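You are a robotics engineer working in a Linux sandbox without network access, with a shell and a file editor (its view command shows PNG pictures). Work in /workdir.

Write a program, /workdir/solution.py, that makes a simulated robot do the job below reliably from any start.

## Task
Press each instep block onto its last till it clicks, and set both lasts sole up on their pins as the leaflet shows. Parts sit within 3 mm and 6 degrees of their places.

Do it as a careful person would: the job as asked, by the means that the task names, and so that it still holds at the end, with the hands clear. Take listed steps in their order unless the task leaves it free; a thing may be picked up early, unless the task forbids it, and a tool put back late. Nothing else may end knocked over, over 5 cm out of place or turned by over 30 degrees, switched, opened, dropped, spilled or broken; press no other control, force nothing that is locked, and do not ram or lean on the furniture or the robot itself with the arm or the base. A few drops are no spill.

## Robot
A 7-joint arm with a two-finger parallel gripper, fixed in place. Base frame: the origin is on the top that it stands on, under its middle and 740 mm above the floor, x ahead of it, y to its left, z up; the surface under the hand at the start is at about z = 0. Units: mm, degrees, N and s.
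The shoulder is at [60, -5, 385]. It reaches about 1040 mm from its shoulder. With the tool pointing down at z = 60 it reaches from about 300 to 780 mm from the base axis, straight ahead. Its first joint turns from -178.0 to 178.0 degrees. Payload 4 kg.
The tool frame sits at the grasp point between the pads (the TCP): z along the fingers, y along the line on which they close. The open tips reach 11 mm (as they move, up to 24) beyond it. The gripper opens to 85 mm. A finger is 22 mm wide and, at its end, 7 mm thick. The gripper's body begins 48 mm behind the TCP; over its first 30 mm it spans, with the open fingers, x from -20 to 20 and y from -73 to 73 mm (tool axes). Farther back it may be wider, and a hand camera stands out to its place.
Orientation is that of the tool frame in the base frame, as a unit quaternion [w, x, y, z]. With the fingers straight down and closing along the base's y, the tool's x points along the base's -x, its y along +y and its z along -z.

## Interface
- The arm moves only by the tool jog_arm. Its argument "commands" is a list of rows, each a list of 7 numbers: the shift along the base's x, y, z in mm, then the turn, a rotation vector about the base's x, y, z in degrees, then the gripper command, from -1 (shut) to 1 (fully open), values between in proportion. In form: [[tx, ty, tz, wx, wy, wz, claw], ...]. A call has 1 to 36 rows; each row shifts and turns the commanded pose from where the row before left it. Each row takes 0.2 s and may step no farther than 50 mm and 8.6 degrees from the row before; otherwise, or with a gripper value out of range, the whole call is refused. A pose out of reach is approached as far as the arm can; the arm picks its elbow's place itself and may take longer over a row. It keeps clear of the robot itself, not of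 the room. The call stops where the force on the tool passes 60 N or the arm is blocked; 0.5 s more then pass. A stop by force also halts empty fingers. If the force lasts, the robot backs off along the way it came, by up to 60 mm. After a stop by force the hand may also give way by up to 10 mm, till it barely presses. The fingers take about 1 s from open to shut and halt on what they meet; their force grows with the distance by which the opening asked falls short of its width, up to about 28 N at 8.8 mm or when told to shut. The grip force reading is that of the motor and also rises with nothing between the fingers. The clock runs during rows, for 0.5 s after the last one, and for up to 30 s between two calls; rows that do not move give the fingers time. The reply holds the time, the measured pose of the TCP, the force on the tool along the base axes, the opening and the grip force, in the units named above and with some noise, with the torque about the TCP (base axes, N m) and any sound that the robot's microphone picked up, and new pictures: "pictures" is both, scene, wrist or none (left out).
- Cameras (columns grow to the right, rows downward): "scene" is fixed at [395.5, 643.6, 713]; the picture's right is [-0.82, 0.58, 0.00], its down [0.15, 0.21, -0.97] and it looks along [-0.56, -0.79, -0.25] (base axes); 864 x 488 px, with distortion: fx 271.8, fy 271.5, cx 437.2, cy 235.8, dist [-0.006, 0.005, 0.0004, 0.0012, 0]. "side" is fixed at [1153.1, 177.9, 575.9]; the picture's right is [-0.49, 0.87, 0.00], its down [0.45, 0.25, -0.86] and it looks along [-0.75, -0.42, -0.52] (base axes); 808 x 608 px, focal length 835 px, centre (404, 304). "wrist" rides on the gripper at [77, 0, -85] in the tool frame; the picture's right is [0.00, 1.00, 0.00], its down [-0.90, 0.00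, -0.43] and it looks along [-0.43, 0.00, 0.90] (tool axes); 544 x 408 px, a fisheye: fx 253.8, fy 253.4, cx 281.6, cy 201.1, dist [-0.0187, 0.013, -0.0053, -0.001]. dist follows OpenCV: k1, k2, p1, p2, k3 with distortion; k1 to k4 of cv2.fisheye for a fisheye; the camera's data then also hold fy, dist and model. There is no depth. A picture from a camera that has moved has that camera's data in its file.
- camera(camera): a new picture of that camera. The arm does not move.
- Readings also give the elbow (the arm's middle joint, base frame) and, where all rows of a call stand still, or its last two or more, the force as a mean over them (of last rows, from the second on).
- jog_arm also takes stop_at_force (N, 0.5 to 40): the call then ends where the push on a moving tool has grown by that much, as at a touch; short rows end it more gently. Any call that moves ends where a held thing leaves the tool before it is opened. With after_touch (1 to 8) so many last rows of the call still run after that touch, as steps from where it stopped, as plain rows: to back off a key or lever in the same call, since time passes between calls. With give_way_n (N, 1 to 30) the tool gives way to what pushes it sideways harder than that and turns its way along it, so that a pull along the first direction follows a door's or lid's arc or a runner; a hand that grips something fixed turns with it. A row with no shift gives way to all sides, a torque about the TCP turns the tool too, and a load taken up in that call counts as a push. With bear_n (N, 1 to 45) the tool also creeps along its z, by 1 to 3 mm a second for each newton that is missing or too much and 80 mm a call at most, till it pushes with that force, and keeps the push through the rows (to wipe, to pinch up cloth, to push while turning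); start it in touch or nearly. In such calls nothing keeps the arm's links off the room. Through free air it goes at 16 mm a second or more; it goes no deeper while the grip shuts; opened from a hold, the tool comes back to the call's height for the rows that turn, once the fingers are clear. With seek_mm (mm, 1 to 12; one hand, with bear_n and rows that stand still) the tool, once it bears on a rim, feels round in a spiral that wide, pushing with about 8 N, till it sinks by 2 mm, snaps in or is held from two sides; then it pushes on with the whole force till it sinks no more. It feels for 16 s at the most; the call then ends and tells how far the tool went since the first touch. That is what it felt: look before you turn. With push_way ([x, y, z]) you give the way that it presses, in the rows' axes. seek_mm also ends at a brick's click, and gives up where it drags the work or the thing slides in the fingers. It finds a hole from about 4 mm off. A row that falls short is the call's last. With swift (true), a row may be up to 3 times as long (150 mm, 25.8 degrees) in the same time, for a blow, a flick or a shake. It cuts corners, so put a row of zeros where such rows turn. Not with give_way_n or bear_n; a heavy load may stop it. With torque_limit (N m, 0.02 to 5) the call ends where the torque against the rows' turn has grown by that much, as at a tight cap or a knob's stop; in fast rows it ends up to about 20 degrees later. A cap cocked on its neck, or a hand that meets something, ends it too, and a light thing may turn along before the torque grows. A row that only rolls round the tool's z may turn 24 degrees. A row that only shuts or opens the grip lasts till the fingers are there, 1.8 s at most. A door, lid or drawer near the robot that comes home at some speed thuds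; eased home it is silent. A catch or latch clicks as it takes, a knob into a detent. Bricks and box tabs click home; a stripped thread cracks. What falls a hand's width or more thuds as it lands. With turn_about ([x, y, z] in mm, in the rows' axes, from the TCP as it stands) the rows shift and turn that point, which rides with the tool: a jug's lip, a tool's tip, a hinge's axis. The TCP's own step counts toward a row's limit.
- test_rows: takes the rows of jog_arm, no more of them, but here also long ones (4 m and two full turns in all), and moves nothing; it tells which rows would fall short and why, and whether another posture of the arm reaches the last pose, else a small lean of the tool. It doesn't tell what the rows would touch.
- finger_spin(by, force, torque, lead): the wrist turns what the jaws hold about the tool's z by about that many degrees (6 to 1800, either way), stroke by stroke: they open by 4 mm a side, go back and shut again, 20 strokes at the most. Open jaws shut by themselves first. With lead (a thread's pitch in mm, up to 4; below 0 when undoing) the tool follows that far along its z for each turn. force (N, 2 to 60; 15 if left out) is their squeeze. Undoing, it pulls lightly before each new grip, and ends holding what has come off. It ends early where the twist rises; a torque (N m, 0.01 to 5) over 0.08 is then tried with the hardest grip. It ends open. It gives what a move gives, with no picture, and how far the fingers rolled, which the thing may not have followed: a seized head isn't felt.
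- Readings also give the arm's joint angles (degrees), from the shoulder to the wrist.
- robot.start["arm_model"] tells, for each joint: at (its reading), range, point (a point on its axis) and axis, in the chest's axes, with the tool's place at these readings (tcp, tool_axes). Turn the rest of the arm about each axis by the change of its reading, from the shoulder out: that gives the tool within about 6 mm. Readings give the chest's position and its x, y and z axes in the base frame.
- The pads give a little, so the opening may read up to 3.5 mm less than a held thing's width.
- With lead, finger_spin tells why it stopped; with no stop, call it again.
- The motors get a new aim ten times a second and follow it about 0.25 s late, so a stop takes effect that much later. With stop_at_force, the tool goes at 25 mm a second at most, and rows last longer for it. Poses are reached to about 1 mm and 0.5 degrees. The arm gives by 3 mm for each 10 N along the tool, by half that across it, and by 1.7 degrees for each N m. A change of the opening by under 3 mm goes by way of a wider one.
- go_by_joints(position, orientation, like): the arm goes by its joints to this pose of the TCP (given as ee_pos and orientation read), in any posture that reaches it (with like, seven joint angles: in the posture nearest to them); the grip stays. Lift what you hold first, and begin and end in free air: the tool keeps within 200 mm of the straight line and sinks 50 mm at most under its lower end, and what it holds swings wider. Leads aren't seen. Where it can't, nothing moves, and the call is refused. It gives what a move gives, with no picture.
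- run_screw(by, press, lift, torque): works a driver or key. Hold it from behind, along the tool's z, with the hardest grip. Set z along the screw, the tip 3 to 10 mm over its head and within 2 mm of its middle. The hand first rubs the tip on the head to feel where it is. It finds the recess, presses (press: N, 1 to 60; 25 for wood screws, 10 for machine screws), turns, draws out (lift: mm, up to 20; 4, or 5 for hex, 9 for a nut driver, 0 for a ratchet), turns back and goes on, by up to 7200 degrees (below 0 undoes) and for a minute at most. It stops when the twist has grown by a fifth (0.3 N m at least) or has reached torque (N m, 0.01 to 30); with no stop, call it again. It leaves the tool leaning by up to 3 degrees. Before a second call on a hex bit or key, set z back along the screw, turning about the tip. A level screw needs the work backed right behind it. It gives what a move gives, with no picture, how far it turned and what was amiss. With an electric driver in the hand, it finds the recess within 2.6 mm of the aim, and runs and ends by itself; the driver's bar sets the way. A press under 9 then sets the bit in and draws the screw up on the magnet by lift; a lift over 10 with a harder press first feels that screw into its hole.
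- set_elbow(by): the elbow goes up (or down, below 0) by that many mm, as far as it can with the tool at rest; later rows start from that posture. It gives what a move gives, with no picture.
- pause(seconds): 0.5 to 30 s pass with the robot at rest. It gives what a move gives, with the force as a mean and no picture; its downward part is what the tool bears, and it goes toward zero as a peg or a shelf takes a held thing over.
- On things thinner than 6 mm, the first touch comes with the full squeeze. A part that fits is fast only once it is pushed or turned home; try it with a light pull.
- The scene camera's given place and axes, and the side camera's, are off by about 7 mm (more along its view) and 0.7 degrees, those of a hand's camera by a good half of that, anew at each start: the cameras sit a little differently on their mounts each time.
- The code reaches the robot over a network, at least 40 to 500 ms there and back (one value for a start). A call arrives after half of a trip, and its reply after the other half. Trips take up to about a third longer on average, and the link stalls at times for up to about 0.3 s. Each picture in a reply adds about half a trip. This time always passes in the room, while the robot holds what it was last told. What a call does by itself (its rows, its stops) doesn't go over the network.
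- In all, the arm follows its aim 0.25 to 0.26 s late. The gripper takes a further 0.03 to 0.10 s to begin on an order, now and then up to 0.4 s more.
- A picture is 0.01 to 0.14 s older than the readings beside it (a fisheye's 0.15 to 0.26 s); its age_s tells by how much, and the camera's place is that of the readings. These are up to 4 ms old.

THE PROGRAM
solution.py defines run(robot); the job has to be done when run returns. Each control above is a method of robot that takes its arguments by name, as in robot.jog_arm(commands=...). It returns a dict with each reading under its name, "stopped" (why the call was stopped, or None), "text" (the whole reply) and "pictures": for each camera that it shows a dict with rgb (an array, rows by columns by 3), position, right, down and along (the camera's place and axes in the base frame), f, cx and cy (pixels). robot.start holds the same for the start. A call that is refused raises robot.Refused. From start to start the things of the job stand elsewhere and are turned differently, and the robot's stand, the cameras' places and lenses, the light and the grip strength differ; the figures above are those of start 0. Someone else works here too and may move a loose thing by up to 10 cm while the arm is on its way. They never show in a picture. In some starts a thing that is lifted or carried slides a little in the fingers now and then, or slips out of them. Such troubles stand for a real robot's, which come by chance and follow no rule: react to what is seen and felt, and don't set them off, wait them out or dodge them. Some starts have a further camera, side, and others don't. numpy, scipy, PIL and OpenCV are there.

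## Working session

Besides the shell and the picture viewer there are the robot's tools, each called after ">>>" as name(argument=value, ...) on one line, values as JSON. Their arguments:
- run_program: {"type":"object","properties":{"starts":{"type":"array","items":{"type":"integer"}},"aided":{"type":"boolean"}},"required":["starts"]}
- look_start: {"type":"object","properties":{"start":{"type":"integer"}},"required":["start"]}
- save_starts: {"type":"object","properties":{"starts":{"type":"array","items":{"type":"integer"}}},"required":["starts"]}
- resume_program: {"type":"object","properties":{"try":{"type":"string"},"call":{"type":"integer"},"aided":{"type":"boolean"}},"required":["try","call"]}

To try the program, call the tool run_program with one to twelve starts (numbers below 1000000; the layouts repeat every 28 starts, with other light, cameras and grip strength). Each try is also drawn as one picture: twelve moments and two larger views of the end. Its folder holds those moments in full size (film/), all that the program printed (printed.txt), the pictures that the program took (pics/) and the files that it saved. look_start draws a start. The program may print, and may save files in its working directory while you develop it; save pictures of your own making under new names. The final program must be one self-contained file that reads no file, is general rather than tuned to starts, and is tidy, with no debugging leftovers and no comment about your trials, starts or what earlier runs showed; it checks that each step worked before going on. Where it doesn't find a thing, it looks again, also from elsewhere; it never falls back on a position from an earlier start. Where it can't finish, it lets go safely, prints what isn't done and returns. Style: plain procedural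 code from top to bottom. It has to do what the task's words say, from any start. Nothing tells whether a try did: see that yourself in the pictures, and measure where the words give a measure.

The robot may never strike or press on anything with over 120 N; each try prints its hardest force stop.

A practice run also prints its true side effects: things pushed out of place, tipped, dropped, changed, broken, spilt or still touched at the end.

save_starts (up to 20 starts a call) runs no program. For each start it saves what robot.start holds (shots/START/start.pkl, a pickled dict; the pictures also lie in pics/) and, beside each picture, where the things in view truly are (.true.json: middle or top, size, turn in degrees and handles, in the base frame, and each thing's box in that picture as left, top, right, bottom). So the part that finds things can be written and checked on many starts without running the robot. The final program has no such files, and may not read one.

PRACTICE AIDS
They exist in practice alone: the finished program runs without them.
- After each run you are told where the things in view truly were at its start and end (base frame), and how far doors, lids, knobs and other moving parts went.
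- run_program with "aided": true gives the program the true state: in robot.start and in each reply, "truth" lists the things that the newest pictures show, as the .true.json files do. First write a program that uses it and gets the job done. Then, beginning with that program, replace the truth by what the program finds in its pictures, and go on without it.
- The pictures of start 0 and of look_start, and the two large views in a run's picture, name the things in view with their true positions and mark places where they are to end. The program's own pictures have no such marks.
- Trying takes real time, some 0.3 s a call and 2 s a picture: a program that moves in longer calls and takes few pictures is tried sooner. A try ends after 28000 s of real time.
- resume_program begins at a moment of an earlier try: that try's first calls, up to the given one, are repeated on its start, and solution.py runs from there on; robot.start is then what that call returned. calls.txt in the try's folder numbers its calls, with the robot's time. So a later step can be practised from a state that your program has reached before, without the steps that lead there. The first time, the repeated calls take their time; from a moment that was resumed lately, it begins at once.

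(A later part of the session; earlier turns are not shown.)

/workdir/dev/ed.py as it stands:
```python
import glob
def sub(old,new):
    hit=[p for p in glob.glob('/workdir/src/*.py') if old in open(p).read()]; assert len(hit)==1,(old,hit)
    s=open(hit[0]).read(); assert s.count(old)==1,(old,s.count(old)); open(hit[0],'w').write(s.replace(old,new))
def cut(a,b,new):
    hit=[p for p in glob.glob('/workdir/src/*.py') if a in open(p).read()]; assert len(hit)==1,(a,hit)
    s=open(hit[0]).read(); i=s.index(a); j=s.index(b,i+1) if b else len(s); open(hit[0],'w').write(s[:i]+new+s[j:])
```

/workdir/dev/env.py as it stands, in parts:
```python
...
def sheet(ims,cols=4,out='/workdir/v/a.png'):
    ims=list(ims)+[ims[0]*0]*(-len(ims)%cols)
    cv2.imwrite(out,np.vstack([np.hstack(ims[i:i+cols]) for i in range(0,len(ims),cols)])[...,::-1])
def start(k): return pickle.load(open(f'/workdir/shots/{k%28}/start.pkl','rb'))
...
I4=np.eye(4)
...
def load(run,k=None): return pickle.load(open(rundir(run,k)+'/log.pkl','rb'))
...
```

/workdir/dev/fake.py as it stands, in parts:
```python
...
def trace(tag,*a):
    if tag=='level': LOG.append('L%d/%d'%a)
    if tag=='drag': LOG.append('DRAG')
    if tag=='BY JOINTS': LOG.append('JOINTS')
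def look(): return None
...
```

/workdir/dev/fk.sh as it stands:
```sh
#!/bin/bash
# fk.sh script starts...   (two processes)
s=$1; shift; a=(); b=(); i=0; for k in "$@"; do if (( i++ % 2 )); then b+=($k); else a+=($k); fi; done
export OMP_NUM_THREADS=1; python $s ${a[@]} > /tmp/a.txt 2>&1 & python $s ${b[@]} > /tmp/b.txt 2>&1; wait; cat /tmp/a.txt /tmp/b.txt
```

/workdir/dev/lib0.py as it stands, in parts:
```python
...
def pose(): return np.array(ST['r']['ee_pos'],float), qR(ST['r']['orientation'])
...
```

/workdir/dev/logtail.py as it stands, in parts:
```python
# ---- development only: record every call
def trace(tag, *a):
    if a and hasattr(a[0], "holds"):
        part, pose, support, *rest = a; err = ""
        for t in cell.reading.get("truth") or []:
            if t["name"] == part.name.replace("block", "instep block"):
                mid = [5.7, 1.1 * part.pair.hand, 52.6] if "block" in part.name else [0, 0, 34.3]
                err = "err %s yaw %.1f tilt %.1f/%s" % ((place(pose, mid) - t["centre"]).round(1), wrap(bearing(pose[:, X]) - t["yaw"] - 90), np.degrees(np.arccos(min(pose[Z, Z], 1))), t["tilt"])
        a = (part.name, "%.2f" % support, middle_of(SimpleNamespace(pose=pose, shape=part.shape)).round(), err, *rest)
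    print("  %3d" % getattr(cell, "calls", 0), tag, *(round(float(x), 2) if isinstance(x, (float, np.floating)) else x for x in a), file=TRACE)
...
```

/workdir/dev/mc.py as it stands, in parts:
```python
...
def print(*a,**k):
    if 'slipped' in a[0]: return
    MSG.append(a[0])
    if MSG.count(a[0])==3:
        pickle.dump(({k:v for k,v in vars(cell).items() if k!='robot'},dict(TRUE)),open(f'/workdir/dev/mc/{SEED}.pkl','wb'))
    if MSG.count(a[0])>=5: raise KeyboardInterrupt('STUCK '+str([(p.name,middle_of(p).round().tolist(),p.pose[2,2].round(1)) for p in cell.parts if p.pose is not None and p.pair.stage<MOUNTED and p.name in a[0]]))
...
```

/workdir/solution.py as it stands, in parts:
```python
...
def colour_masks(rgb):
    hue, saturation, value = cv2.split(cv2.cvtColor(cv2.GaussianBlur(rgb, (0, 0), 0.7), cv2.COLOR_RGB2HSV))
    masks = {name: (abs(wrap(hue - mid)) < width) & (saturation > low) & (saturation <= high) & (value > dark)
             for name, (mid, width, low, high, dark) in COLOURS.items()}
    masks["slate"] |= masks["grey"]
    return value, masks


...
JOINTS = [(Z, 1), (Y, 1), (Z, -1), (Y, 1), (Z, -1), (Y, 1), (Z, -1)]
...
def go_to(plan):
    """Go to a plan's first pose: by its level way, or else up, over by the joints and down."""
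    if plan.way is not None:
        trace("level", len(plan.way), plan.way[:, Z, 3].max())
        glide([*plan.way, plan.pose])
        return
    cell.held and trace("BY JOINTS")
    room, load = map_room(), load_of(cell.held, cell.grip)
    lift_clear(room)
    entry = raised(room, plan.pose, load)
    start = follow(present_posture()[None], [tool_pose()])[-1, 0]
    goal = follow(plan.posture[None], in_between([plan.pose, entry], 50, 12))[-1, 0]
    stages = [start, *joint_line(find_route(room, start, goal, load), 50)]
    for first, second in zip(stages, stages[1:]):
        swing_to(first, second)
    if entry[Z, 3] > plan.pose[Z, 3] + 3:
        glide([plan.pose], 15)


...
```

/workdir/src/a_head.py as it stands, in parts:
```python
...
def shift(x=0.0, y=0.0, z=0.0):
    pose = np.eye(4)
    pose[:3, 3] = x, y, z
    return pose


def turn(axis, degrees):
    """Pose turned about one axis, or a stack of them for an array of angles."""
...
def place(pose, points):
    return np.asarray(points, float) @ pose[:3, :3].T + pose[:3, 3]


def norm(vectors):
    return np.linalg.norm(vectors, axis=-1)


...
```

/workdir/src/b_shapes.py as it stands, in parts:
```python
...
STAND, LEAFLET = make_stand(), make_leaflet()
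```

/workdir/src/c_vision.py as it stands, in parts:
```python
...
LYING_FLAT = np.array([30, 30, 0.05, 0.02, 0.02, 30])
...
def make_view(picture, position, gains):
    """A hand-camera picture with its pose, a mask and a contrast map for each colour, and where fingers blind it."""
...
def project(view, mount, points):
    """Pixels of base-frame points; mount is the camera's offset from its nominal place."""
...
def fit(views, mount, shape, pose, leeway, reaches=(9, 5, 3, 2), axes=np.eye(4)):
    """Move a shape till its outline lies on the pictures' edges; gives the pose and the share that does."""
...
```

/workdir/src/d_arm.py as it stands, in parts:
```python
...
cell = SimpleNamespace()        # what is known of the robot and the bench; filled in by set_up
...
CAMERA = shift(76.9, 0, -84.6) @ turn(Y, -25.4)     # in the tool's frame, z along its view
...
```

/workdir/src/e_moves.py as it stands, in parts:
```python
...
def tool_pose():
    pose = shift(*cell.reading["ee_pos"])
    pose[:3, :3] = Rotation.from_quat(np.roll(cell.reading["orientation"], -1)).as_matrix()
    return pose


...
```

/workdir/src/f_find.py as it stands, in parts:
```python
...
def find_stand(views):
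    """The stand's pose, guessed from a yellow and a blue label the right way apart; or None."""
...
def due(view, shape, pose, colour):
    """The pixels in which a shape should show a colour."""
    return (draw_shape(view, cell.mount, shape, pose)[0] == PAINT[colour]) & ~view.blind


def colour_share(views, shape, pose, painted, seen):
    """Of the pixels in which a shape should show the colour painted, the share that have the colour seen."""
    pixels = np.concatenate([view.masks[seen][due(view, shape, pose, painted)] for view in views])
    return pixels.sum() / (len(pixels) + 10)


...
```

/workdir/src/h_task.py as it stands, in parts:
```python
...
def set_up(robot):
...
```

```bash
cd /workdir && cat dev/t5.py; time bash dev/fk.sh dev/t5.py $(seq 0 27) | cut -c1-200
```

```text
exec(open('/workdir/dev/env.py').read())
trace=lambda *a:0
for k in map(int,sys.argv[1:]):
    log=surveylog(k); set_up(Replay(log)); V=logviews(log); S=find_stand(V); cell.verbose=False
    cell.mount=calibrate(V,S[:3,3]); cell.stand,s=fit(V,cell.mount,STAND,S,LYING_FLAT,(14,7,3,2))
    cell.leaflet=find_leaflet(V); T=truth(k); t0=time.time()
    for v in V: note_wood(v); T.update({t['name']:t for t in v.reply['truth']})
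    note_footprint(STAND,cell.stand); note_footprint(LEAFLET,cell.leaflet)
    t=T['last leaflet']; out='%2d %.2f %.2f leaf %s %.0f'%(k,s,bearing(cell.stand[:,0]),place(inverse(cell.leaflet),t['centre'])[:2].round(),wrap(t['yaw']+90-bearing(cell.leaflet[:,0])))
    for part in cell.parts:
        t=T[part.name.replace('block','instep block')]
        if find_part(part,V[::-1],part.rests[:1]): out+=' | %s %.1f'%(place(inverse(part.pose),t['centre'])[:2].round(1),wrap(t['yaw']+90-bearing(part.pose[:,0])))
        else: out+=' | MISSING'
    print(out,'%.1fs'%(time.time()-t0),flush=True)
    cell.robot=None; cell.reading={kk:v for kk,v in cell.reading.items() if kk!='pictures'}
    pickle.dump(vars(cell),open(f'/workdir/dev/cell{k}.pkl','wb'))
 0 0.85 -89.94 leaf [1. 6.] -1 | [-0.6 -1. ] -0.6 | [6.2 1. ] 0.6 | [-0.5 -1.4] -0.6 | [5.6 0.4] 0.3 6.8s
 2 0.77 -44.99 leaf [7. 5.] -2 | [ 0.3 -0.2] 0.2 | [ 5.5 -0.2] 2.1 | [0.3 0.7] -0.6 | [ 6.8 -1.2] 0.0 4.8s
 4 0.79 45.07 leaf [ 8. -0.] -0 | [0.3 1. ] 0.4 | [4.6 2. ] 0.5 | [-0.5 -0.1] -0.1 | [ 5.7 -0.5] 0.1 7.1s
 6 0.80 -89.97 leaf [ 7. -1.] 1 | [-0.7 -0.7] -0.0 | [6.1 0.6] 0.1 | [-0.6  0.3] 0.2 | [ 5.4 -1.1] 0.3 5.8s
 8 0.85 -89.95 leaf [4. 2.] -0 | [-0.   0.2] -0.0 | [5.5 1.3] 0.0 | [-0.6  0. ] 0.1 | [ 4.8 -0.8] -1.4 9.1s
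10 0.77 -44.91 leaf [1. 3.] 1 | [-0.3 -0.4] 0.3 | [5.9 1.3] 0.1 | [-0.3 -0.2] -0.4 | [ 5.3 -1.2] -0.6 7.5s
12 0.69 -44.93 leaf [5. 6.] 1 | [0.  0.3] 0.5 | [6.1 0.3] 1.1 | [-0.5  0.6] -0.2 | [ 5.7 -1.5] -1.9 7.4s
14 0.80 -44.88 leaf [ 6. -2.] 2 | [-0.3 -0.8] -0.4 | [5.9 0.7] 0.7 | [-0.9  0.5] -0.1 | [ 4.9 -0.9] -0.1 6.4s
16 0.81 -44.99 leaf [ 8. -2.] 1 | [-0.4  0.5] 0.4 | [5.8 1.3] -0.3 | [ 0.2 -0.6] -0.1 | [ 5.1 -1. ] 0.6 8.0s
18 0.83 -44.96 leaf [5. 3.] -1 | [-0.1 -0.2] -0.5 | [ 5.8 -0.1] 0.1 | [ 0.1 -0.1] -0.3 | [ 5.2 -0.9] -0.2 7.6s
20 0.81 90.11 leaf [ 8. -0.] -0 | [ 0.3 -0.6] 0.0 | [5.7 1.1] -0.2 | [-0.4 -0.3] -0.3 | [ 5.3 -1.6] -0.7 6.4s
22 0.75 -44.91 leaf [ 6. -2.] -0 | [-0.7  0.2] -0.1 | [5.4 1.3] -0.1 | [-0.2  0.7] 0.2 | [ 5.  -1.2] 0.1 5.2s
24 0.81 -44.95 leaf [ 7. -1.] -0 | [-0.2 -0.1] 0.1 | [5.7 0.1] 0.6 | [0.4 0.3] -0.2 | [ 5.1 -1.3] -1.1 6.6s
26 0.85 -89.96 leaf [ 2. -0.] -0 | [-0.3  0.2] 0.4 | [5.8 1.1] 0.8 | [-0.2  0.5] 0.2 | [ 5.3 -2.2] -0.4 5.4s
 1 0.79 -44.97 leaf [9. 1.] 1 | [0.4 0.1] 0.0 | [5.3 0.5] 0.4 | [-0.9  1. ] 0.2 | [ 6.2 -1.7] -0.0 8.7s
 3 0.84 -89.94 leaf [ 8. -0.] -0 | [0.3 0.3] 0.7 | [5.9 0.8] -0.1 | [-0.3  0.2] -0.6 | [ 5.  -1.4] -0.4 5.0s
 5 0.73 -44.92 leaf [ 8. -0.] -0 | [-0.2 -0.7] -0.4 | [5.9 0.8] 0.3 | [ 0.1 -0.5] -0.4 | [ 6.4 -1.1] -0.9 7.7s
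 7 0.80 -89.96 leaf [5. 5.] -0 | [0.4 0.4] -0.1 | [5.9 2. ] 0.5 | [ 0.4 -0.3] -0.0 | [ 4.1 -1.6] 0.3 7.5s
 9 0.84 -89.91 leaf [2. 0.] 1 | [-0.4 -0.2] 0.5 | [5.6 0.9] 0.1 | [-0.1 -0. ] -0.5 | [ 5.1 -1. ] -0.6 7.1s
11 0.84 0.09 leaf [3. 1.] 1 | [-0.6 -0.3] 0.2 | [5.3 0.9] -0.1 | [0.1 0.5] -0.2 | [ 5.5 -1.2] -0.3 6.6s
13 0.85 -44.88 leaf [ 9. -1.] -0 | [ 0.5 -0.5] 0.1 | [6.2 0. ] 0.5 | [-0.1  0.3] -0.2 | [ 6.8 -0.7] -0.1 5.3s
15 0.82 0.02 leaf [ 5. -4.] 1 | [-0.4  0.4] 0.6 | [6.7 0.3] -0.1 | [-0.7  0.5] 0.3 | [ 6.6 -0.4] -0.3 5.6s
17 0.84 0.07 leaf [9. 2.] -0 | [0.1 0.7] -0.1 | [6.3 1.3] 0.6 | [-0.3 -0.3] 0.2 | [ 4.5 -1.7] -0.5 6.5s
19 0.89 -89.95 leaf [8. 0.] -0 | [-0.4 -0.7] 0.3 | [4.8 1.7] 0.4 | [0.7 0.3] -0.6 | [5.3 0.3] -0.6 6.6s
21 0.86 -44.92 leaf [2. 3.] 1 | [-0.4  1.2] 0.1 | [5.7 0.7] -0.1 | [-0.1 -0.5] -0.2 | [ 5.1 -2. ] 0.6 7.1s
23 0.78 0.06 leaf [ 2. -4.] -0 | [ 0.  -0.1] -0.3 | [5.2 1.9] 0.7 | [-0.5  0.6] -0.0 | [ 5.5 -0.8] -0.1 7.2s
25 0.64 -89.92 leaf [ 9. -1.] -1 | [-0.6 -0.3] 0.1 | [4.1 1. ] 0.1 | [-0.1  0.5] -0.6 | [ 4.2 -1. ] -0.8 6.2s
27 0.83 0.09 leaf [4. 6.] -1 | [ 0.2 -0.3] 0.2 | [5.1 0.9] -0.4 | [-0.   1.2] -0.3 | [ 5.6 -0.8] -0.7 6.7s
real	5m7.926s
user	9m48.793s
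sys	0m1.958s
```

>>> save_starts(starts=[5000,5001,5002,5003,5004,5005,5006,5007,5008,5009,5010,5011,5012,5013,5014,5015,5016,5017,5018,5019])

```text
shots/5000: start.pkl, pics/000_scene.true.json, pics/000_wrist.true.json, pics/000_side.true.json
shots/5001: start.pkl, pics/000_scene.true.json, pics/000_wrist.true.json, pics/000_side.true.json
shots/5002: start.pkl, pics/000_scene.true.json, pics/000_wrist.true.json, pics/000_side.true.json
shots/5003: start.pkl, pics/000_scene.true.json, pics/000_wrist.true.json, pics/000_side.true.json
shots/5004: start.pkl, pics/000_scene.true.json, pics/000_wrist.true.json, pics/000_side.true.json
shots/5005: start.pkl, pics/000_scene.true.json, pics/000_wrist.true.json, pics/000_side.true.json
shots/5006: start.pkl, pics/000_scene.true.json, pics/000_wrist.true.json, pics/000_side.true.json
shots/5007: start.pkl, pics/000_scene.true.json, pics/000_wrist.true.json, pics/000_side.true.json
shots/5008: start.pkl, pics/000_scene.true.json, pics/000_wrist.true.json, pics/000_side.true.json
shots/5009: start.pkl, pics/000_scene.true.json, pics/000_wrist.true.json, pics/000_side.true.json
shots/5010: start.pkl, pics/000_scene.true.json, pics/000_wrist.true.json, pics/000_side.true.json
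shots/5011: start.pkl, pics/000_scene.true.json, pics/000_wrist.true.json, pics/000_side.true.json
shots/5012: start.pkl, pics/000_scene.true.json, pics/000_wrist.true.json, pics/000_side.true.json
shots/5013: start.pkl, pics/000_scene.true.json, pics/000_wrist.true.json, pics/000_side.true.json
shots/5014: start.pkl, pics/000_scene.true.json, pics/000_wrist.true.json, pics/000_side.true.json
shots/5015: start.pkl, pics/000_scene.true.json, pics/000_wrist.true.json, pics/000_side.true.json
shots/5016: start.pkl, pics/000_scene.true.json, pics/000_wrist.true.json, pics/000_side.true.json
shots/5017: start.pkl, pics/000_scene.true.json, pics/000_wrist.true.json, pics/000_side.true.json
shots/5018: start.pkl, pics/000_scene.true.json, pics/000_wrist.true.json, pics/000_side.true.json
shots/5019: start.pkl, pics/000_scene.true.json, pics/000_wrist.true.json, pics/000_side.true.json
```

>>> save_starts(starts=[5020,5021,5022,5023,5024,5025,5026,5027,5028,5029,5030,5031,5032,5033,5034,5035,5036,5037,5038,5039])

```text
shots/5020: start.pkl, pics/000_scene.true.json, pics/000_wrist.true.json, pics/000_side.true.json
shots/5021: start.pkl, pics/000_scene.true.json, pics/000_wrist.true.json, pics/000_side.true.json
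shots/5022: start.pkl, pics/000_scene.true.json, pics/000_wrist.true.json, pics/000_side.true.json
shots/5023: start.pkl, pics/000_scene.true.json, pics/000_wrist.true.json, pics/000_side.true.json
shots/5024: start.pkl, pics/000_scene.true.json, pics/000_wrist.true.json, pics/000_side.true.json
shots/5025: start.pkl, pics/000_scene.true.json, pics/000_wrist.true.json, pics/000_side.true.json
shots/5026: start.pkl, pics/000_scene.true.json, pics/000_wrist.true.json, pics/000_side.true.json
shots/5027: start.pkl, pics/000_scene.true.json, pics/000_wrist.true.json, pics/000_side.true.json
shots/5028: start.pkl, pics/000_scene.true.json, pics/000_wrist.true.json, pics/000_side.true.json
shots/5029: start.pkl, pics/000_scene.true.json, pics/000_wrist.true.json, pics/000_side.true.json
shots/5030: start.pkl, pics/000_scene.true.json, pics/000_wrist.true.json, pics/000_side.true.json
shots/5031: start.pkl, pics/000_scene.true.json, pics/000_wrist.true.json, pics/000_side.true.json
shots/5032: start.pkl, pics/000_scene.true.json, pics/000_wrist.true.json, pics/000_side.true.json
shots/5033: start.pkl, pics/000_scene.true.json, pics/000_wrist.true.json, pics/000_side.true.json
shots/5034: start.pkl, pics/000_scene.true.json, pics/000_wrist.true.json, pics/000_side.true.json
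shots/5035: start.pkl, pics/000_scene.true.json, pics/000_wrist.true.json, pics/000_side.true.json
shots/5036: start.pkl, pics/000_scene.true.json, pics/000_wrist.true.json, pics/000_side.true.json
shots/5037: start.pkl, pics/000_scene.true.json, pics/000_wrist.true.json, pics/000_side.true.json
shots/5038: start.pkl, pics/000_scene.true.json, pics/000_wrist.true.json, pics/000_side.true.json
shots/5039: start.pkl, pics/000_scene.true.json, pics/000_wrist.true.json, pics/000_side.true.json
```

>>> save_starts(starts=[5040,5041,5042,5043,5044,5045,5046,5047,5048,5049,5050,5051,5052,5053,5054,5055,5056,5057,5058,5059])

```text
shots/5040: start.pkl, pics/000_scene.true.json, pics/000_wrist.true.json, pics/000_side.true.json
shots/5041: start.pkl, pics/000_scene.true.json, pics/000_wrist.true.json, pics/000_side.true.json
shots/5042: start.pkl, pics/000_scene.true.json, pics/000_wrist.true.json, pics/000_side.true.json
shots/5043: start.pkl, pics/000_scene.true.json, pics/000_wrist.true.json, pics/000_side.true.json
shots/5044: start.pkl, pics/000_scene.true.json, pics/000_wrist.true.json, pics/000_side.true.json
shots/5045: start.pkl, pics/000_scene.true.json, pics/000_wrist.true.json, pics/000_side.true.json
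shots/5046: start.pkl, pics/000_scene.true.json, pics/000_wrist.true.json, pics/000_side.true.json
shots/5047: start.pkl, pics/000_scene.true.json, pics/000_wrist.true.json, pics/000_side.true.json
shots/5048: start.pkl, pics/000_scene.true.json, pics/000_wrist.true.json, pics/000_side.true.json
shots/5049: start.pkl, pics/000_scene.true.json, pics/000_wrist.true.json, pics/000_side.true.json
shots/5050: start.pkl, pics/000_scene.true.json, pics/000_wrist.true.json, pics/000_side.true.json
shots/5051: start.pkl, pics/000_scene.true.json, pics/000_wrist.true.json, pics/000_side.true.json
shots/5052: start.pkl, pics/000_scene.true.json, pics/000_wrist.true.json, pics/000_side.true.json
shots/5053: start.pkl, pics/000_scene.true.json, pics/000_wrist.true.json, pics/000_side.true.json
shots/5054: start.pkl, pics/000_scene.true.json, pics/000_wrist.true.json, pics/000_side.true.json
shots/5055: start.pkl, pics/000_scene.true.json, pics/000_wrist.true.json, pics/000_side.true.json
shots/5056: start.pkl, pics/000_scene.true.json, pics/000_wrist.true.json, pics/000_side.true.json
shots/5057: start.pkl, pics/000_scene.true.json, pics/000_wrist.true.json, pics/000_side.true.json
shots/5058: start.pkl, pics/000_scene.true.json, pics/000_wrist.true.json, pics/000_side.true.json
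shots/5059: start.pkl, pics/000_scene.true.json, pics/000_wrist.true.json, pics/000_side.true.json
```

```bash
cd /workdir && cat > dev/b6.py <<'E'
exec(open('/workdir/dev/env.py').read())
trace=lambda *a:0
ims=[]; rows=[]
for k in map(int,sys.argv[1:]):
    s=pickle.load(open(f'/workdir/shots/{k}/start.pkl','rb')); set_up(SimpleNamespace(start=s)); p=s['pictures']['wrist']
    v=make_view(p,(tool_pose()@CAMERA)[:3,3],cell.gains); T={t['name']:t for t in json.load(open(f'/workdir/shots/{k}/pics/000_wrist.true.json'))['things']}
    S=find_stand([v]); out='%d g%s V%3d wood %.2f stand %s'%(k,cell.gains.round(2),np.median(v.value[v.masks['wood']]),v.masks['wood'].mean(),'-' if S is None else '%.2f'%fit([v],I4,STAND,S,LYING_FLAT)[1])
    for part in cell.parts:
        t=T.get(part.name.replace('block','instep block'))
        if not t: out+=' |     -    '; continue
        mid=[5.7,1.1*part.pair.hand,52.6] if 'block' in part.name else [0,0,34.3]
        P=shift(*t['centre'])@turn(Z,t['yaw']+90)@shift(*-np.array(mid)); P2,sup=fit([v],I4,part.shape,P,LYING_FLAT,(14,7,3,2))
        out+=' | %.2f %.2f'%(sup,colour_share([v],part.shape,P2,part.colour,part.colour))
    print(out,flush=True)
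E
bash dev/fk.sh dev/b6.py $(seq 5000 5059) | sort
```

```text
5000 g[1.   1.   0.98] V142 wood 0.58 stand 0.91 | 0.89 0.93 | 0.90 0.94 | 0.88 0.95 | 0.00 0.00
5001 g[0.98 1.   1.07] V114 wood 0.39 stand 0.68 | 0.75 0.90 | 0.90 0.96 | 0.71 0.92 | 0.81 0.74
5002 g[0.96 1.   1.09] V142 wood 0.44 stand 0.90 | 0.94 0.95 | 1.00 0.97 | 0.97 0.96 | 1.00 0.83
5003 g[1.02 1.   0.93] V167 wood 0.39 stand 0.90 | 0.81 0.90 | 0.96 0.97 | 0.94 0.93 | 0.00 0.64
5004 g[1.02 1.   0.96] V120 wood 0.38 stand 0.87 | 0.93 0.93 | 1.00 0.97 | 0.78 0.90 | 0.00 0.00
5005 g[0.93 1.   1.12] V141 wood 0.46 stand 0.86 | 0.92 0.93 | 0.97 0.99 | 0.98 0.96 | 0.84 0.78
5006 g[1.   1.   1.07] V151 wood 0.56 stand 0.63 | 0.94 0.91 | 0.00 0.00 | 1.00 0.89 | 0.96 0.77
5007 g[0.94 1.   1.03] V120 wood 0.43 stand 0.75 | 0.93 0.98 | 0.96 0.96 | 0.91 0.92 | 1.00 0.87
5008 g[1.   1.   0.99] V152 wood 0.31 stand 0.68 | 0.87 0.92 | 0.00 0.00 | 0.75 0.95 | 0.85 0.66
5009 g[0.99 1.   0.95] V146 wood 0.37 stand 0.84 | 0.70 0.92 | 0.00 0.00 | 0.00 0.00 | 0.88 0.75
5010 g[1.02 1.   0.9 ] V133 wood 0.35 stand 0.86 | 0.97 0.95 | 0.00 0.00 | 1.00 0.97 | 1.00 0.81
5011 g[0.97 1.   1.04] V135 wood 0.31 stand - | 0.93 0.96 | 0.92 0.93 | 0.96 0.96 | 0.96 0.86
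5012 g[0.99 1.   1.05] V136 wood 0.38 stand 0.81 | 0.94 0.86 | 0.89 0.97 | 0.90 0.94 | 1.00 0.72
5013 g[1.01 1.   1.03] V148 wood 0.33 stand 0.75 | 0.88 0.85 | 1.00 0.99 | 0.90 0.90 | 0.93 0.76
5014 g[0.96 1.   1.07] V127 wood 0.38 stand - | 0.91 0.97 | 0.00 0.00 | 0.96 0.99 | 0.97 0.89
5015 g[0.93 1.   1.02] V110 wood 0.33 stand - | 0.96 0.90 | 1.00 0.99 | 0.96 0.94 | 0.93 0.54
5016 g[0.97 1.   1.02] V147 wood 0.32 stand - | 0.73 0.91 | 0.94 0.91 | 0.89 0.89 | 1.00 0.86
5017 g[1.04 1.   0.95] V161 wood 0.38 stand 0.80 | 0.98 0.96 | 0.00 0.00 | 0.94 0.96 | 0.94 0.82
5018 g[1.04 1.   0.95] V189 wood 0.39 stand - | 1.00 0.81 | 0.91 0.96 | 0.89 0.90 | 1.00 0.76
5019 g[0.99 1.   0.99] V135 wood 0.32 stand - | 0.86 0.84 | 0.97 0.98 | 0.90 0.93 | 1.00 0.67
5020 g[1.   1.   1.02] V117 wood 0.36 stand 0.83 | 0.91 0.89 | 0.87 0.99 | 0.00 0.00 | 0.91 0.65
5021 g[1.03 1.   0.93] V163 wood 0.34 stand 0.72 | 0.83 0.88 | 0.00 0.00 | 0.98 0.94 | 1.00 0.74
5022 g[1.02 1.   0.98] V143 wood 0.36 stand 0.79 | 0.93 0.90 | 0.00 0.83 | 0.80 0.91 | 1.00 0.71
5023 g[1.   1.   0.98] V181 wood 0.47 stand 0.75 | 0.97 0.90 | 0.97 0.91 | 0.80 0.68 | 0.80 0.55
5024 g[0.97 1.   1.02] V180 wood 0.28 stand 0.70 | 0.92 0.90 | 1.00 0.98 | 0.00 0.00 | 0.91 0.69
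5025 g[0.95 1.   1.05] V177 wood 0.35 stand - | 0.91 0.92 | 0.00 0.00 | 0.91 0.93 | 0.89 0.42
5026 g[0.97 1.   1.07] V149 wood 0.41 stand - | 0.89 0.92 | 0.00 0.03 | 0.85 0.95 | 0.00 0.16
5027 g[0.95 1.   1.01] V140 wood 0.46 stand 0.92 | 0.81 0.95 | 1.00 0.97 | 0.85 0.80 | 1.00 0.84
5028 g[1.01 1.   0.98] V136 wood 0.35 stand 0.77 | 0.95 0.94 | 0.00 0.00 | 0.98 0.96 | 0.78 0.47
5029 g[0.95 1.   1.12] V150 wood 0.29 stand - | 0.00 0.71 | 0.77 0.98 | 0.93 0.92 | 0.00 0.52
5030 g[1.05 1.   0.98] V172 wood 0.31 stand 0.80 | 0.89 0.89 | 0.00 0.00 | 0.97 0.95 | 0.87 0.64
5031 g[1.07 1.   0.94] V158 wood 0.34 stand 0.79 | 0.95 0.91 | 1.00 0.98 | 0.86 0.93 | 0.96 0.71
5032 g[1.02 1.   0.99] V107 wood 0.36 stand 0.71 | 0.97 0.95 | 1.00 0.96 | 0.96 0.93 | 0.81 0.87
5033 g[1.02 1.   0.93] V119 wood 0.38 stand 0.68 | 0.86 0.78 | 0.96 0.94 | 0.94 0.93 | 0.95 0.63
5034 g[1.04 1.   0.98] V141 wood 0.40 stand 0.84 | 0.95 0.94 | 0.00 0.00 | 0.87 0.93 | 1.00 0.78
5035 g[0.92 1.   1.04] V114 wood 0.32 stand 0.80 | 0.88 0.94 | 1.00 0.97 | 0.90 0.96 | 0.00 0.00
5036 g[0.99 1.   1.  ] V179 wood 0.30 stand 0.70 | 0.94 0.87 | 0.00 0.00 | 0.87 0.90 | 0.90 0.60
5037 g[1.05 1.   0.94] V176 wood 0.36 stand 0.86 | 0.93 0.90 | 0.00 0.00 | 0.00 0.74 | 0.94 0.70
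5038 g[0.94 1.   0.97] V160 wood 0.32 stand 0.70 | 0.81 0.81 | 0.91 0.93 | 0.88 0.93 | 1.00 0.66
5039 g[0.96 1.   1.08] V121 wood 0.34 stand 0.85 | 0.82 0.92 | 0.91 0.92 | 0.87 0.93 | 0.93 0.85
5040 g[1.   1.   1.01] V113 wood 0.35 stand - | 0.80 0.88 | 0.97 0.93 | 0.96 0.97 | 0.00 0.41
5041 g[0.97 1.   1.01] V141 wood 0.32 stand 0.62 | 0.88 0.94 | 0.00 0.00 | 0.77 0.94 | 1.00 0.90
5042 g[0.98 1.   0.98] V163 wood 0.32 stand - | 0.76 0.86 | 0.00 0.00 | 0.74 0.90 | 0.88 0.63
5043 g[0.97 1.   1.09] V152 wood 0.53 stand 0.88 | 0.92 0.90 | 0.00 0.00 | 0.92 0.91 | 1.00 0.85
5044 g[0.98 1.   1.  ] V156 wood 0.46 stand - | 0.71 0.95 | 1.00 0.98 | 0.85 0.95 | 1.00 0.80
5045 g[0.97 1.   1.06] V171 wood 0.58 stand 0.79 | 0.87 0.91 | 0.00 0.00 | 0.89 0.90 | 0.77 0.58
5046 g[1.06 1.   0.93] V107 wood 0.37 stand 0.91 | 0.96 0.94 | 0.00 0.00 | 1.00 0.98 | 0.97 0.91
5047 g[1.01 1.   0.97] V167 wood 0.41 stand 0.67 | 0.67 0.82 | 0.00 0.00 | 0.84 0.91 | 0.96 0.72
5048 g[1.   1.   0.97] V132 wood 0.37 stand 0.91 | 0.94 0.90 | 0.80 0.97 | 0.96 0.95 | 0.95 0.68
5049 g[0.99 1.   1.05] V142 wood 0.40 stand 0.94 | 0.74 0.90 | 0.00 0.00 | 0.00 0.90 | 0.91 0.82
5050 g[0.94 1.   1.03] V147 wood 0.44 stand 0.88 | 0.93 0.93 | 0.00 0.50 | 0.85 0.94 | 1.00 0.86
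5051 g[0.95 1.   1.05] V139 wood 0.40 stand 0.69 | 0.96 0.94 | 0.96 0.94 | 0.67 0.90 | 1.00 0.83
5052 g[1.   1.   0.99] V135 wood 0.46 stand 0.92 | 0.93 0.93 | 1.00 0.98 | 0.98 0.98 | 0.96 0.84
5053 g[1.02 1.   0.98] V147 wood 0.41 stand 0.90 | 0.97 0.92 | 0.00 0.64 | 0.92 0.91 | 1.00 0.81
5054 g[1.03 1.   0.96] V138 wood 0.35 stand 0.83 | 0.91 0.92 | 0.00 0.00 | 0.96 0.94 | 0.93 0.79
5055 g[1.01 1.   0.97] V130 wood 0.45 stand 0.68 | 0.90 0.91 | 0.95 0.97 | 0.70 0.88 | 0.97 0.80
5056 g[0.98 1.   1.01] V149 wood 0.34 stand - | 0.80 0.88 | 0.00 0.00 | 0.71 0.88 | 0.84 0.43
5057 g[0.94 1.   1.07] V107 wood 0.30 stand - | 0.00 0.32 | 0.91 0.97 | 0.99 0.96 | 0.00 0.26
5058 g[1.1  1.   0.94] V141 wood 0.31 stand 0.74 | 0.90 0.92 | 0.00 0.00 | 0.86 0.96 | 1.00 0.61
5059 g[1.02 1.   1.02] V146 wood 0.58 stand 0.92 | 0.87 0.90 | 0.00 0.00 | 0.94 0.91 | 0.76 0.81
```

```bash
cd /workdir && cat > dev/b7.py <<'E'
exec(open('/workdir/dev/env.py').read())
trace=lambda *a:0
ims=[]
for k in map(int,sys.argv[1:]):
    s=pickle.load(open(f'/workdir/shots/{k}/start.pkl','rb')); set_up(SimpleNamespace(start=s)); p=s['pictures']['wrist']
    v=make_view(p,(tool_pose()@CAMERA)[:3,3],cell.gains); T={t['name']:t for t in json.load(open(f'/workdir/shots/{k}/pics/000_wrist.true.json'))['things']}
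    part=cell.parts[3]; t=T['blue instep block']; P=shift(*t['centre'])@turn(Z,t['yaw']+90)@shift(-5.7,1.1,-52.6); P2,sup=fit([v],I4,part.shape,P,LYING_FLAT,(14,7,3,2))
    m=due(v,part.shape,P2,'blue'); hsv=cv2.cvtColor(cv2.GaussianBlur(v.rgb,(0,0),.7),cv2.COLOR_RGB2HSV)
    print(k,m.sum(),np.percentile(hsv[m],[10,30,50,90],axis=0).T.round(2).tolist(), 'dist %.0f'%norm(t['centre']-v.pose[:3,3]))
    S=find_stand([v])
    if S is not None: ms=cv2.erode(np.uint8(due(v,STAND,S,'slate')),np.ones((3,3)))>0; print('     slate',np.percentile(hsv[ms],[10,50,90,99],axis=0).T.round(2).tolist())
    c=project(v,I4,place(P2,part.shape.middle)).astype(int); x0,y0=np.clip(c[0]-30,0,484),np.clip(c[1]-30,0,348)
    im=v.rgb.clip(0,255).astype(np.uint8); im2=im.copy(); im2[v.masks['blue']]=(255,0,255)
    ims.append(np.vstack([cv2.resize(i[y0:y0+60,x0:x0+60],(200,200),interpolation=cv2.INTER_NEAREST) for i in (im,im2)]))
sheet(ims,8)
E
python dev/b7.py 5025 5028 5056 5023 5045 5015 5036 5058
```

```text
5025 307 [[214.18, 215.25, 216.07, 234.88], [0.14, 0.32, 0.37, 0.62], [155.72, 191.03, 221.05, 266.49]] dist 769
5028 199 [[125.35, 217.99, 222.3, 257.0], [0.12, 0.22, 0.41, 0.65], [51.37, 62.81, 82.27, 178.43]] dist 783
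     slate [[204.15, 207.02, 209.8, 211.68], [0.14, 0.16, 0.18, 0.22], [116.68, 157.93, 167.12, 172.42]]
5056 217 [[125.29, 218.71, 222.79, 276.69], [0.12, 0.21, 0.36, 0.61], [54.05, 66.68, 99.19, 180.76]] dist 757
5023 709 [[206.82, 208.62, 211.58, 225.89], [0.22, 0.37, 0.42, 0.67], [172.76, 206.21, 229.89, 248.78]] dist 515
     slate [[200.37, 205.09, 208.93, 277.49], [0.07, 0.12, 0.15, 0.18], [154.66, 185.62, 194.72, 198.55]]
5045 770 [[212.7, 215.0, 216.76, 232.81], [0.21, 0.36, 0.45, 0.64], [141.34, 194.69, 231.97, 269.01]] dist 498
     slate [[214.25, 216.99, 221.78, 310.54], [0.09, 0.13, 0.15, 0.18], [154.27, 182.39, 193.44, 198.35]]
5015 173 [[216.08, 219.97, 223.72, 274.44], [0.15, 0.29, 0.48, 0.7], [43.24, 60.14, 106.6, 159.37]] dist 876
5036 302 [[211.63, 214.06, 217.14, 253.21], [0.12, 0.33, 0.46, 0.66], [87.46, 161.66, 195.6, 249.34]] dist 740
     slate [[206.16, 209.71, 213.16, 228.7], [0.08, 0.1, 0.11, 0.13], [153.65, 187.68, 195.26, 198.44]]
5058 284 [[212.67, 214.51, 217.4, 239.96], [0.13, 0.34, 0.52, 0.7], [49.5, 98.81, 148.42, 194.04]] dist 736
     slate [[199.92, 203.71, 206.74, 208.42], [0.11, 0.13, 0.16, 0.23], [111.21, 155.45, 164.8, 168.78]]
```

View /workdir/v/a.png

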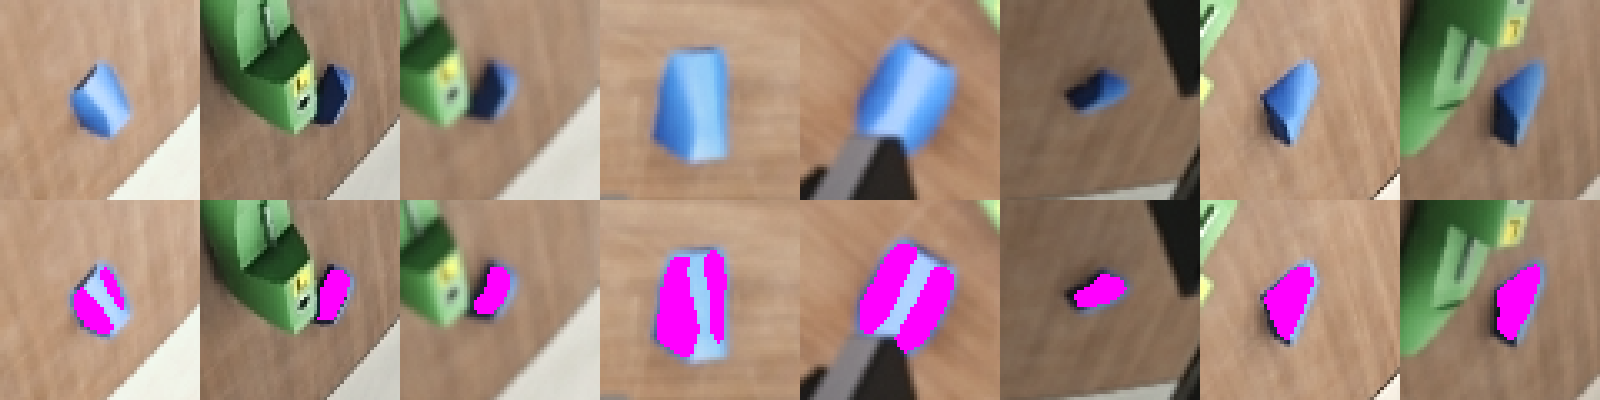

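```bash
cd /workdir && cat > dev/b8.py <<'E'
exec(open('/workdir/dev/env.py').read())
trace=lambda *a:0
A=[];B=[];G=[];Yl=[]
for k in [*range(28),*range(5000,5060)]:
    s=pickle.load(open(f'/workdir/shots/{k}/start.pkl','rb')); set_up(SimpleNamespace(start=s)); p=s['pictures']['wrist']
    v=make_view(p,(tool_pose()@CAMERA)[:3,3],cell.gains); T={t['name']:t for t in json.load(open(f'/workdir/shots/{k}/pics/000_wrist.true.json'))['things']}
    hsv=cv2.cvtColor(cv2.GaussianBlur(v.rgb,(0,0),.7),cv2.COLOR_RGB2HSV); ch=hsv[...,1]*hsv[...,2]
    S=find_stand([v])
    if S is not None:
        ms=cv2.erode(np.uint8(due(v,STAND,S,'slate')),np.ones((5,5)))>0; ms&=abs(hsv[...,0]-216)<25
        if ms.sum()>100: A.append([k,*np.percentile(ch[ms],[50,98]),*np.percentile(hsv[ms][:,1],[50,98])])
    for part,L in ((cell.parts[3],B),(cell.parts[0],G),(cell.parts[2],G),(cell.parts[1],Yl)):
        t=T.get(part.name.replace('block','instep block'))
        if not t: continue
        mid=[5.7,1.1*part.pair.hand,52.6] if 'block' in part.name else [0,0,34.3]
        P=shift(*t['centre'])@turn(Z,t['yaw']+90)@shift(*-np.array(mid)); P2,sup=fit([v],I4,part.shape,P,LYING_FLAT,(14,7,3,2))
        m=cv2.erode(np.uint8(due(v,part.shape,P2,part.colour)),np.ones((5,5)))>0
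        if sup>.7 and m.sum()>60:
            b=m&(hsv[...,2]>150)
            L.append([k,v.masks[part.colour][m].mean(),*(np.percentile(ch[b],[3,20]) if b.sum()>20 else (99,99)),*np.percentile(hsv[m][:,1],[3,20]),*np.percentile(hsv[m][:,0],[3,97])])
print('slate chroma50,98 sat50,98\n',np.percentile(np.array(A)[:,1:],[0,50,90,100],axis=0))
for n,L in (('blue',B),('green',G),('yellow',Yl)): print(n,'share chroma3,20 sat3,20 hue3,97\n',np.percentile(np.array(L)[:,1:],[0,5,50,95,100],axis=0))
E
python dev/b8.py
```

```text
slate chroma50,98 sat50,98
 [[ 7.67 12.53  0.04  0.08]
 [22.44 25.3   0.15  0.19]
 [30.7  33.6   0.21  0.25]
 [36.41 40.06  0.26  0.28]]
blue share chroma3,20 sat3,20 hue3,97
 [[  0.58  80.38  88.99   0.04   0.1  181.08 216.78]
 [  0.8   86.16  98.43   0.32   0.41 206.82 217.6 ]
 [  1.   107.65 120.44   0.54   0.6  212.71 222.28]
 [  1.   120.56 135.45   0.65   0.71 216.48 227.82]
 [  1.   130.46 139.43   0.68   0.72 217.88 231.77]]
green share chroma3,20 sat3,20 hue3,97
 [[  0.77  15.36  40.88   0.     0.12  42.39 111.3 ]
 [  0.96  21.33  44.14   0.15   0.24 102.66 114.99]
 [  0.99  39.37  54.99   0.23   0.3  110.62 121.25]
 [  1.    59.21  68.72   0.32   0.39 117.03 132.07]
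 [  1.    99.    99.     0.47   0.49 119.32 298.55]]
yellow share chroma3,20 sat3,20 hue3,97
 [[  1.   119.55 129.04   0.47   0.51  40.72  49.74]
 [  1.   122.   132.59   0.5    0.59  42.31  50.53]
 [  1.   130.71 148.46   0.65   0.72  45.91  53.48]
 [  1.   156.92 174.47   0.72   0.77  51.12  62.53]
 [  1.   160.3  181.26   0.75   0.79  52.44  64.07]]
```

```bash
cd /workdir && cat > /tmp/e.py <<'E'
exec(open('/workdir/dev/ed.py').read())
sub('''    masks["slate"] |= masks["grey"]
''','''    masks["blue"] |= masks["slate"] & (saturation * value > 58)     # blue that glare has made pale
    masks["slate"] = (masks["slate"] | masks["grey"]) & ~masks["blue"]
''')
sub('''    cell.held and trace("BY JOINTS")
''','''    trace("joints", cell.held and cell.held.name)
''')
E
python /tmp/e.py
sed -i "s/if tag=='BY JOINTS': LOG.append('JOINTS')/if tag=='joints' and a[0]: LOG.append('JOINTS')/" dev/fake.py
sed -i 's/^def trace(tag, \*a):/def trace(tag, *a):\n    if tag == "joints" and not a[0]: return/' dev/logtail.py
cat > dev/mk.sh <<'E'
#!/bin/sh
# sh dev/mk.sh [final]
cd /workdir
if [ "$1" = final ]; then
  cat src/[a-z]_*.py | grep -v '^ *trace(' | python -c "import sys; sys.stdout.write(sys.stdin.read().rstrip()+'\n')" > solution.py
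  grep -n "trace" solution.py; awk 'length>120{print FILENAME": "FNR": "length}' solution.py; python -m pyflakes solution.py 2>/dev/null
else cat src/[a-z]_*.py dev/logtail.py > solution.py; fi
python -m py_compile solution.py && wc -l solution.py
E
sh dev/mk.sh final; bash dev/fk.sh dev/b6.py 5025 5023 5045 5036 5018 5038 | sort; time bash dev/fk.sh dev/fake.py 0 5 6 14 | cut -c1-220; sh dev/mk.sh
```

```text
solution.py: 584: 121
solution.py: 820: 124
solution.py: 1691: 125
1752 solution.py
5018 g[1.04 1.   0.95] V189 wood 0.39 stand 0.69 | 1.00 0.81 | 0.91 0.96 | 0.98 0.90 | 1.00 0.80
5023 g[1.   1.   0.98] V181 wood 0.47 stand 0.75 | 0.97 0.90 | 0.97 0.91 | 0.81 0.69 | 1.00 0.85
5025 g[0.95 1.   1.05] V177 wood 0.35 stand - | 0.91 0.92 | 0.00 0.00 | 0.98 0.93 | 1.00 0.73
5036 g[0.99 1.   1.  ] V179 wood 0.30 stand 0.73 | 0.94 0.87 | 0.00 0.00 | 0.94 0.90 | 0.95 0.70
5038 g[0.94 1.   0.97] V160 wood 0.32 stand 0.71 | 0.81 0.81 | 0.91 0.93 | 0.88 0.93 | 1.00 0.71
5045 g[0.97 1.   1.06] V171 wood 0.58 stand 0.78 | 0.87 0.91 | 0.00 0.00 | 0.89 0.90 | 0.85 0.80
0 L26/134 L40/134 L26/109 -153 L29/167 L26/109 -153 L33/167 calls 87 gj 15 top 0 carry 2810 off 0 margin 20  19s
6 move left r801 L21/69 L33/129 L11/129 L24/122 -153 L28/167 L36/138 -153 L30/167 calls 106 gj 21 top 0 carry 2921 off 0 margin 6  24s
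5 move yellow br241 L13/58 L40/129 move right r275 L19/89 L38/129 L30/109 -153 L42/167 L23/109 -153 L37/167 calls 122 gj 26 top 0 carry 3508 off 0 margin 11  30s
14 move left r697 L26/67 L28/129 move blue br780 L28/122 L23/134 L40/109 -153 L51/167 move right r461 L27/182 JOINTS -153 JOINTS calls 143 gj 38 top 171 carry 3388 off 0 margin 7  88s
1815 solution.py
real	1m59.073s
user	2m40.184s
sys	0m1.022s
```

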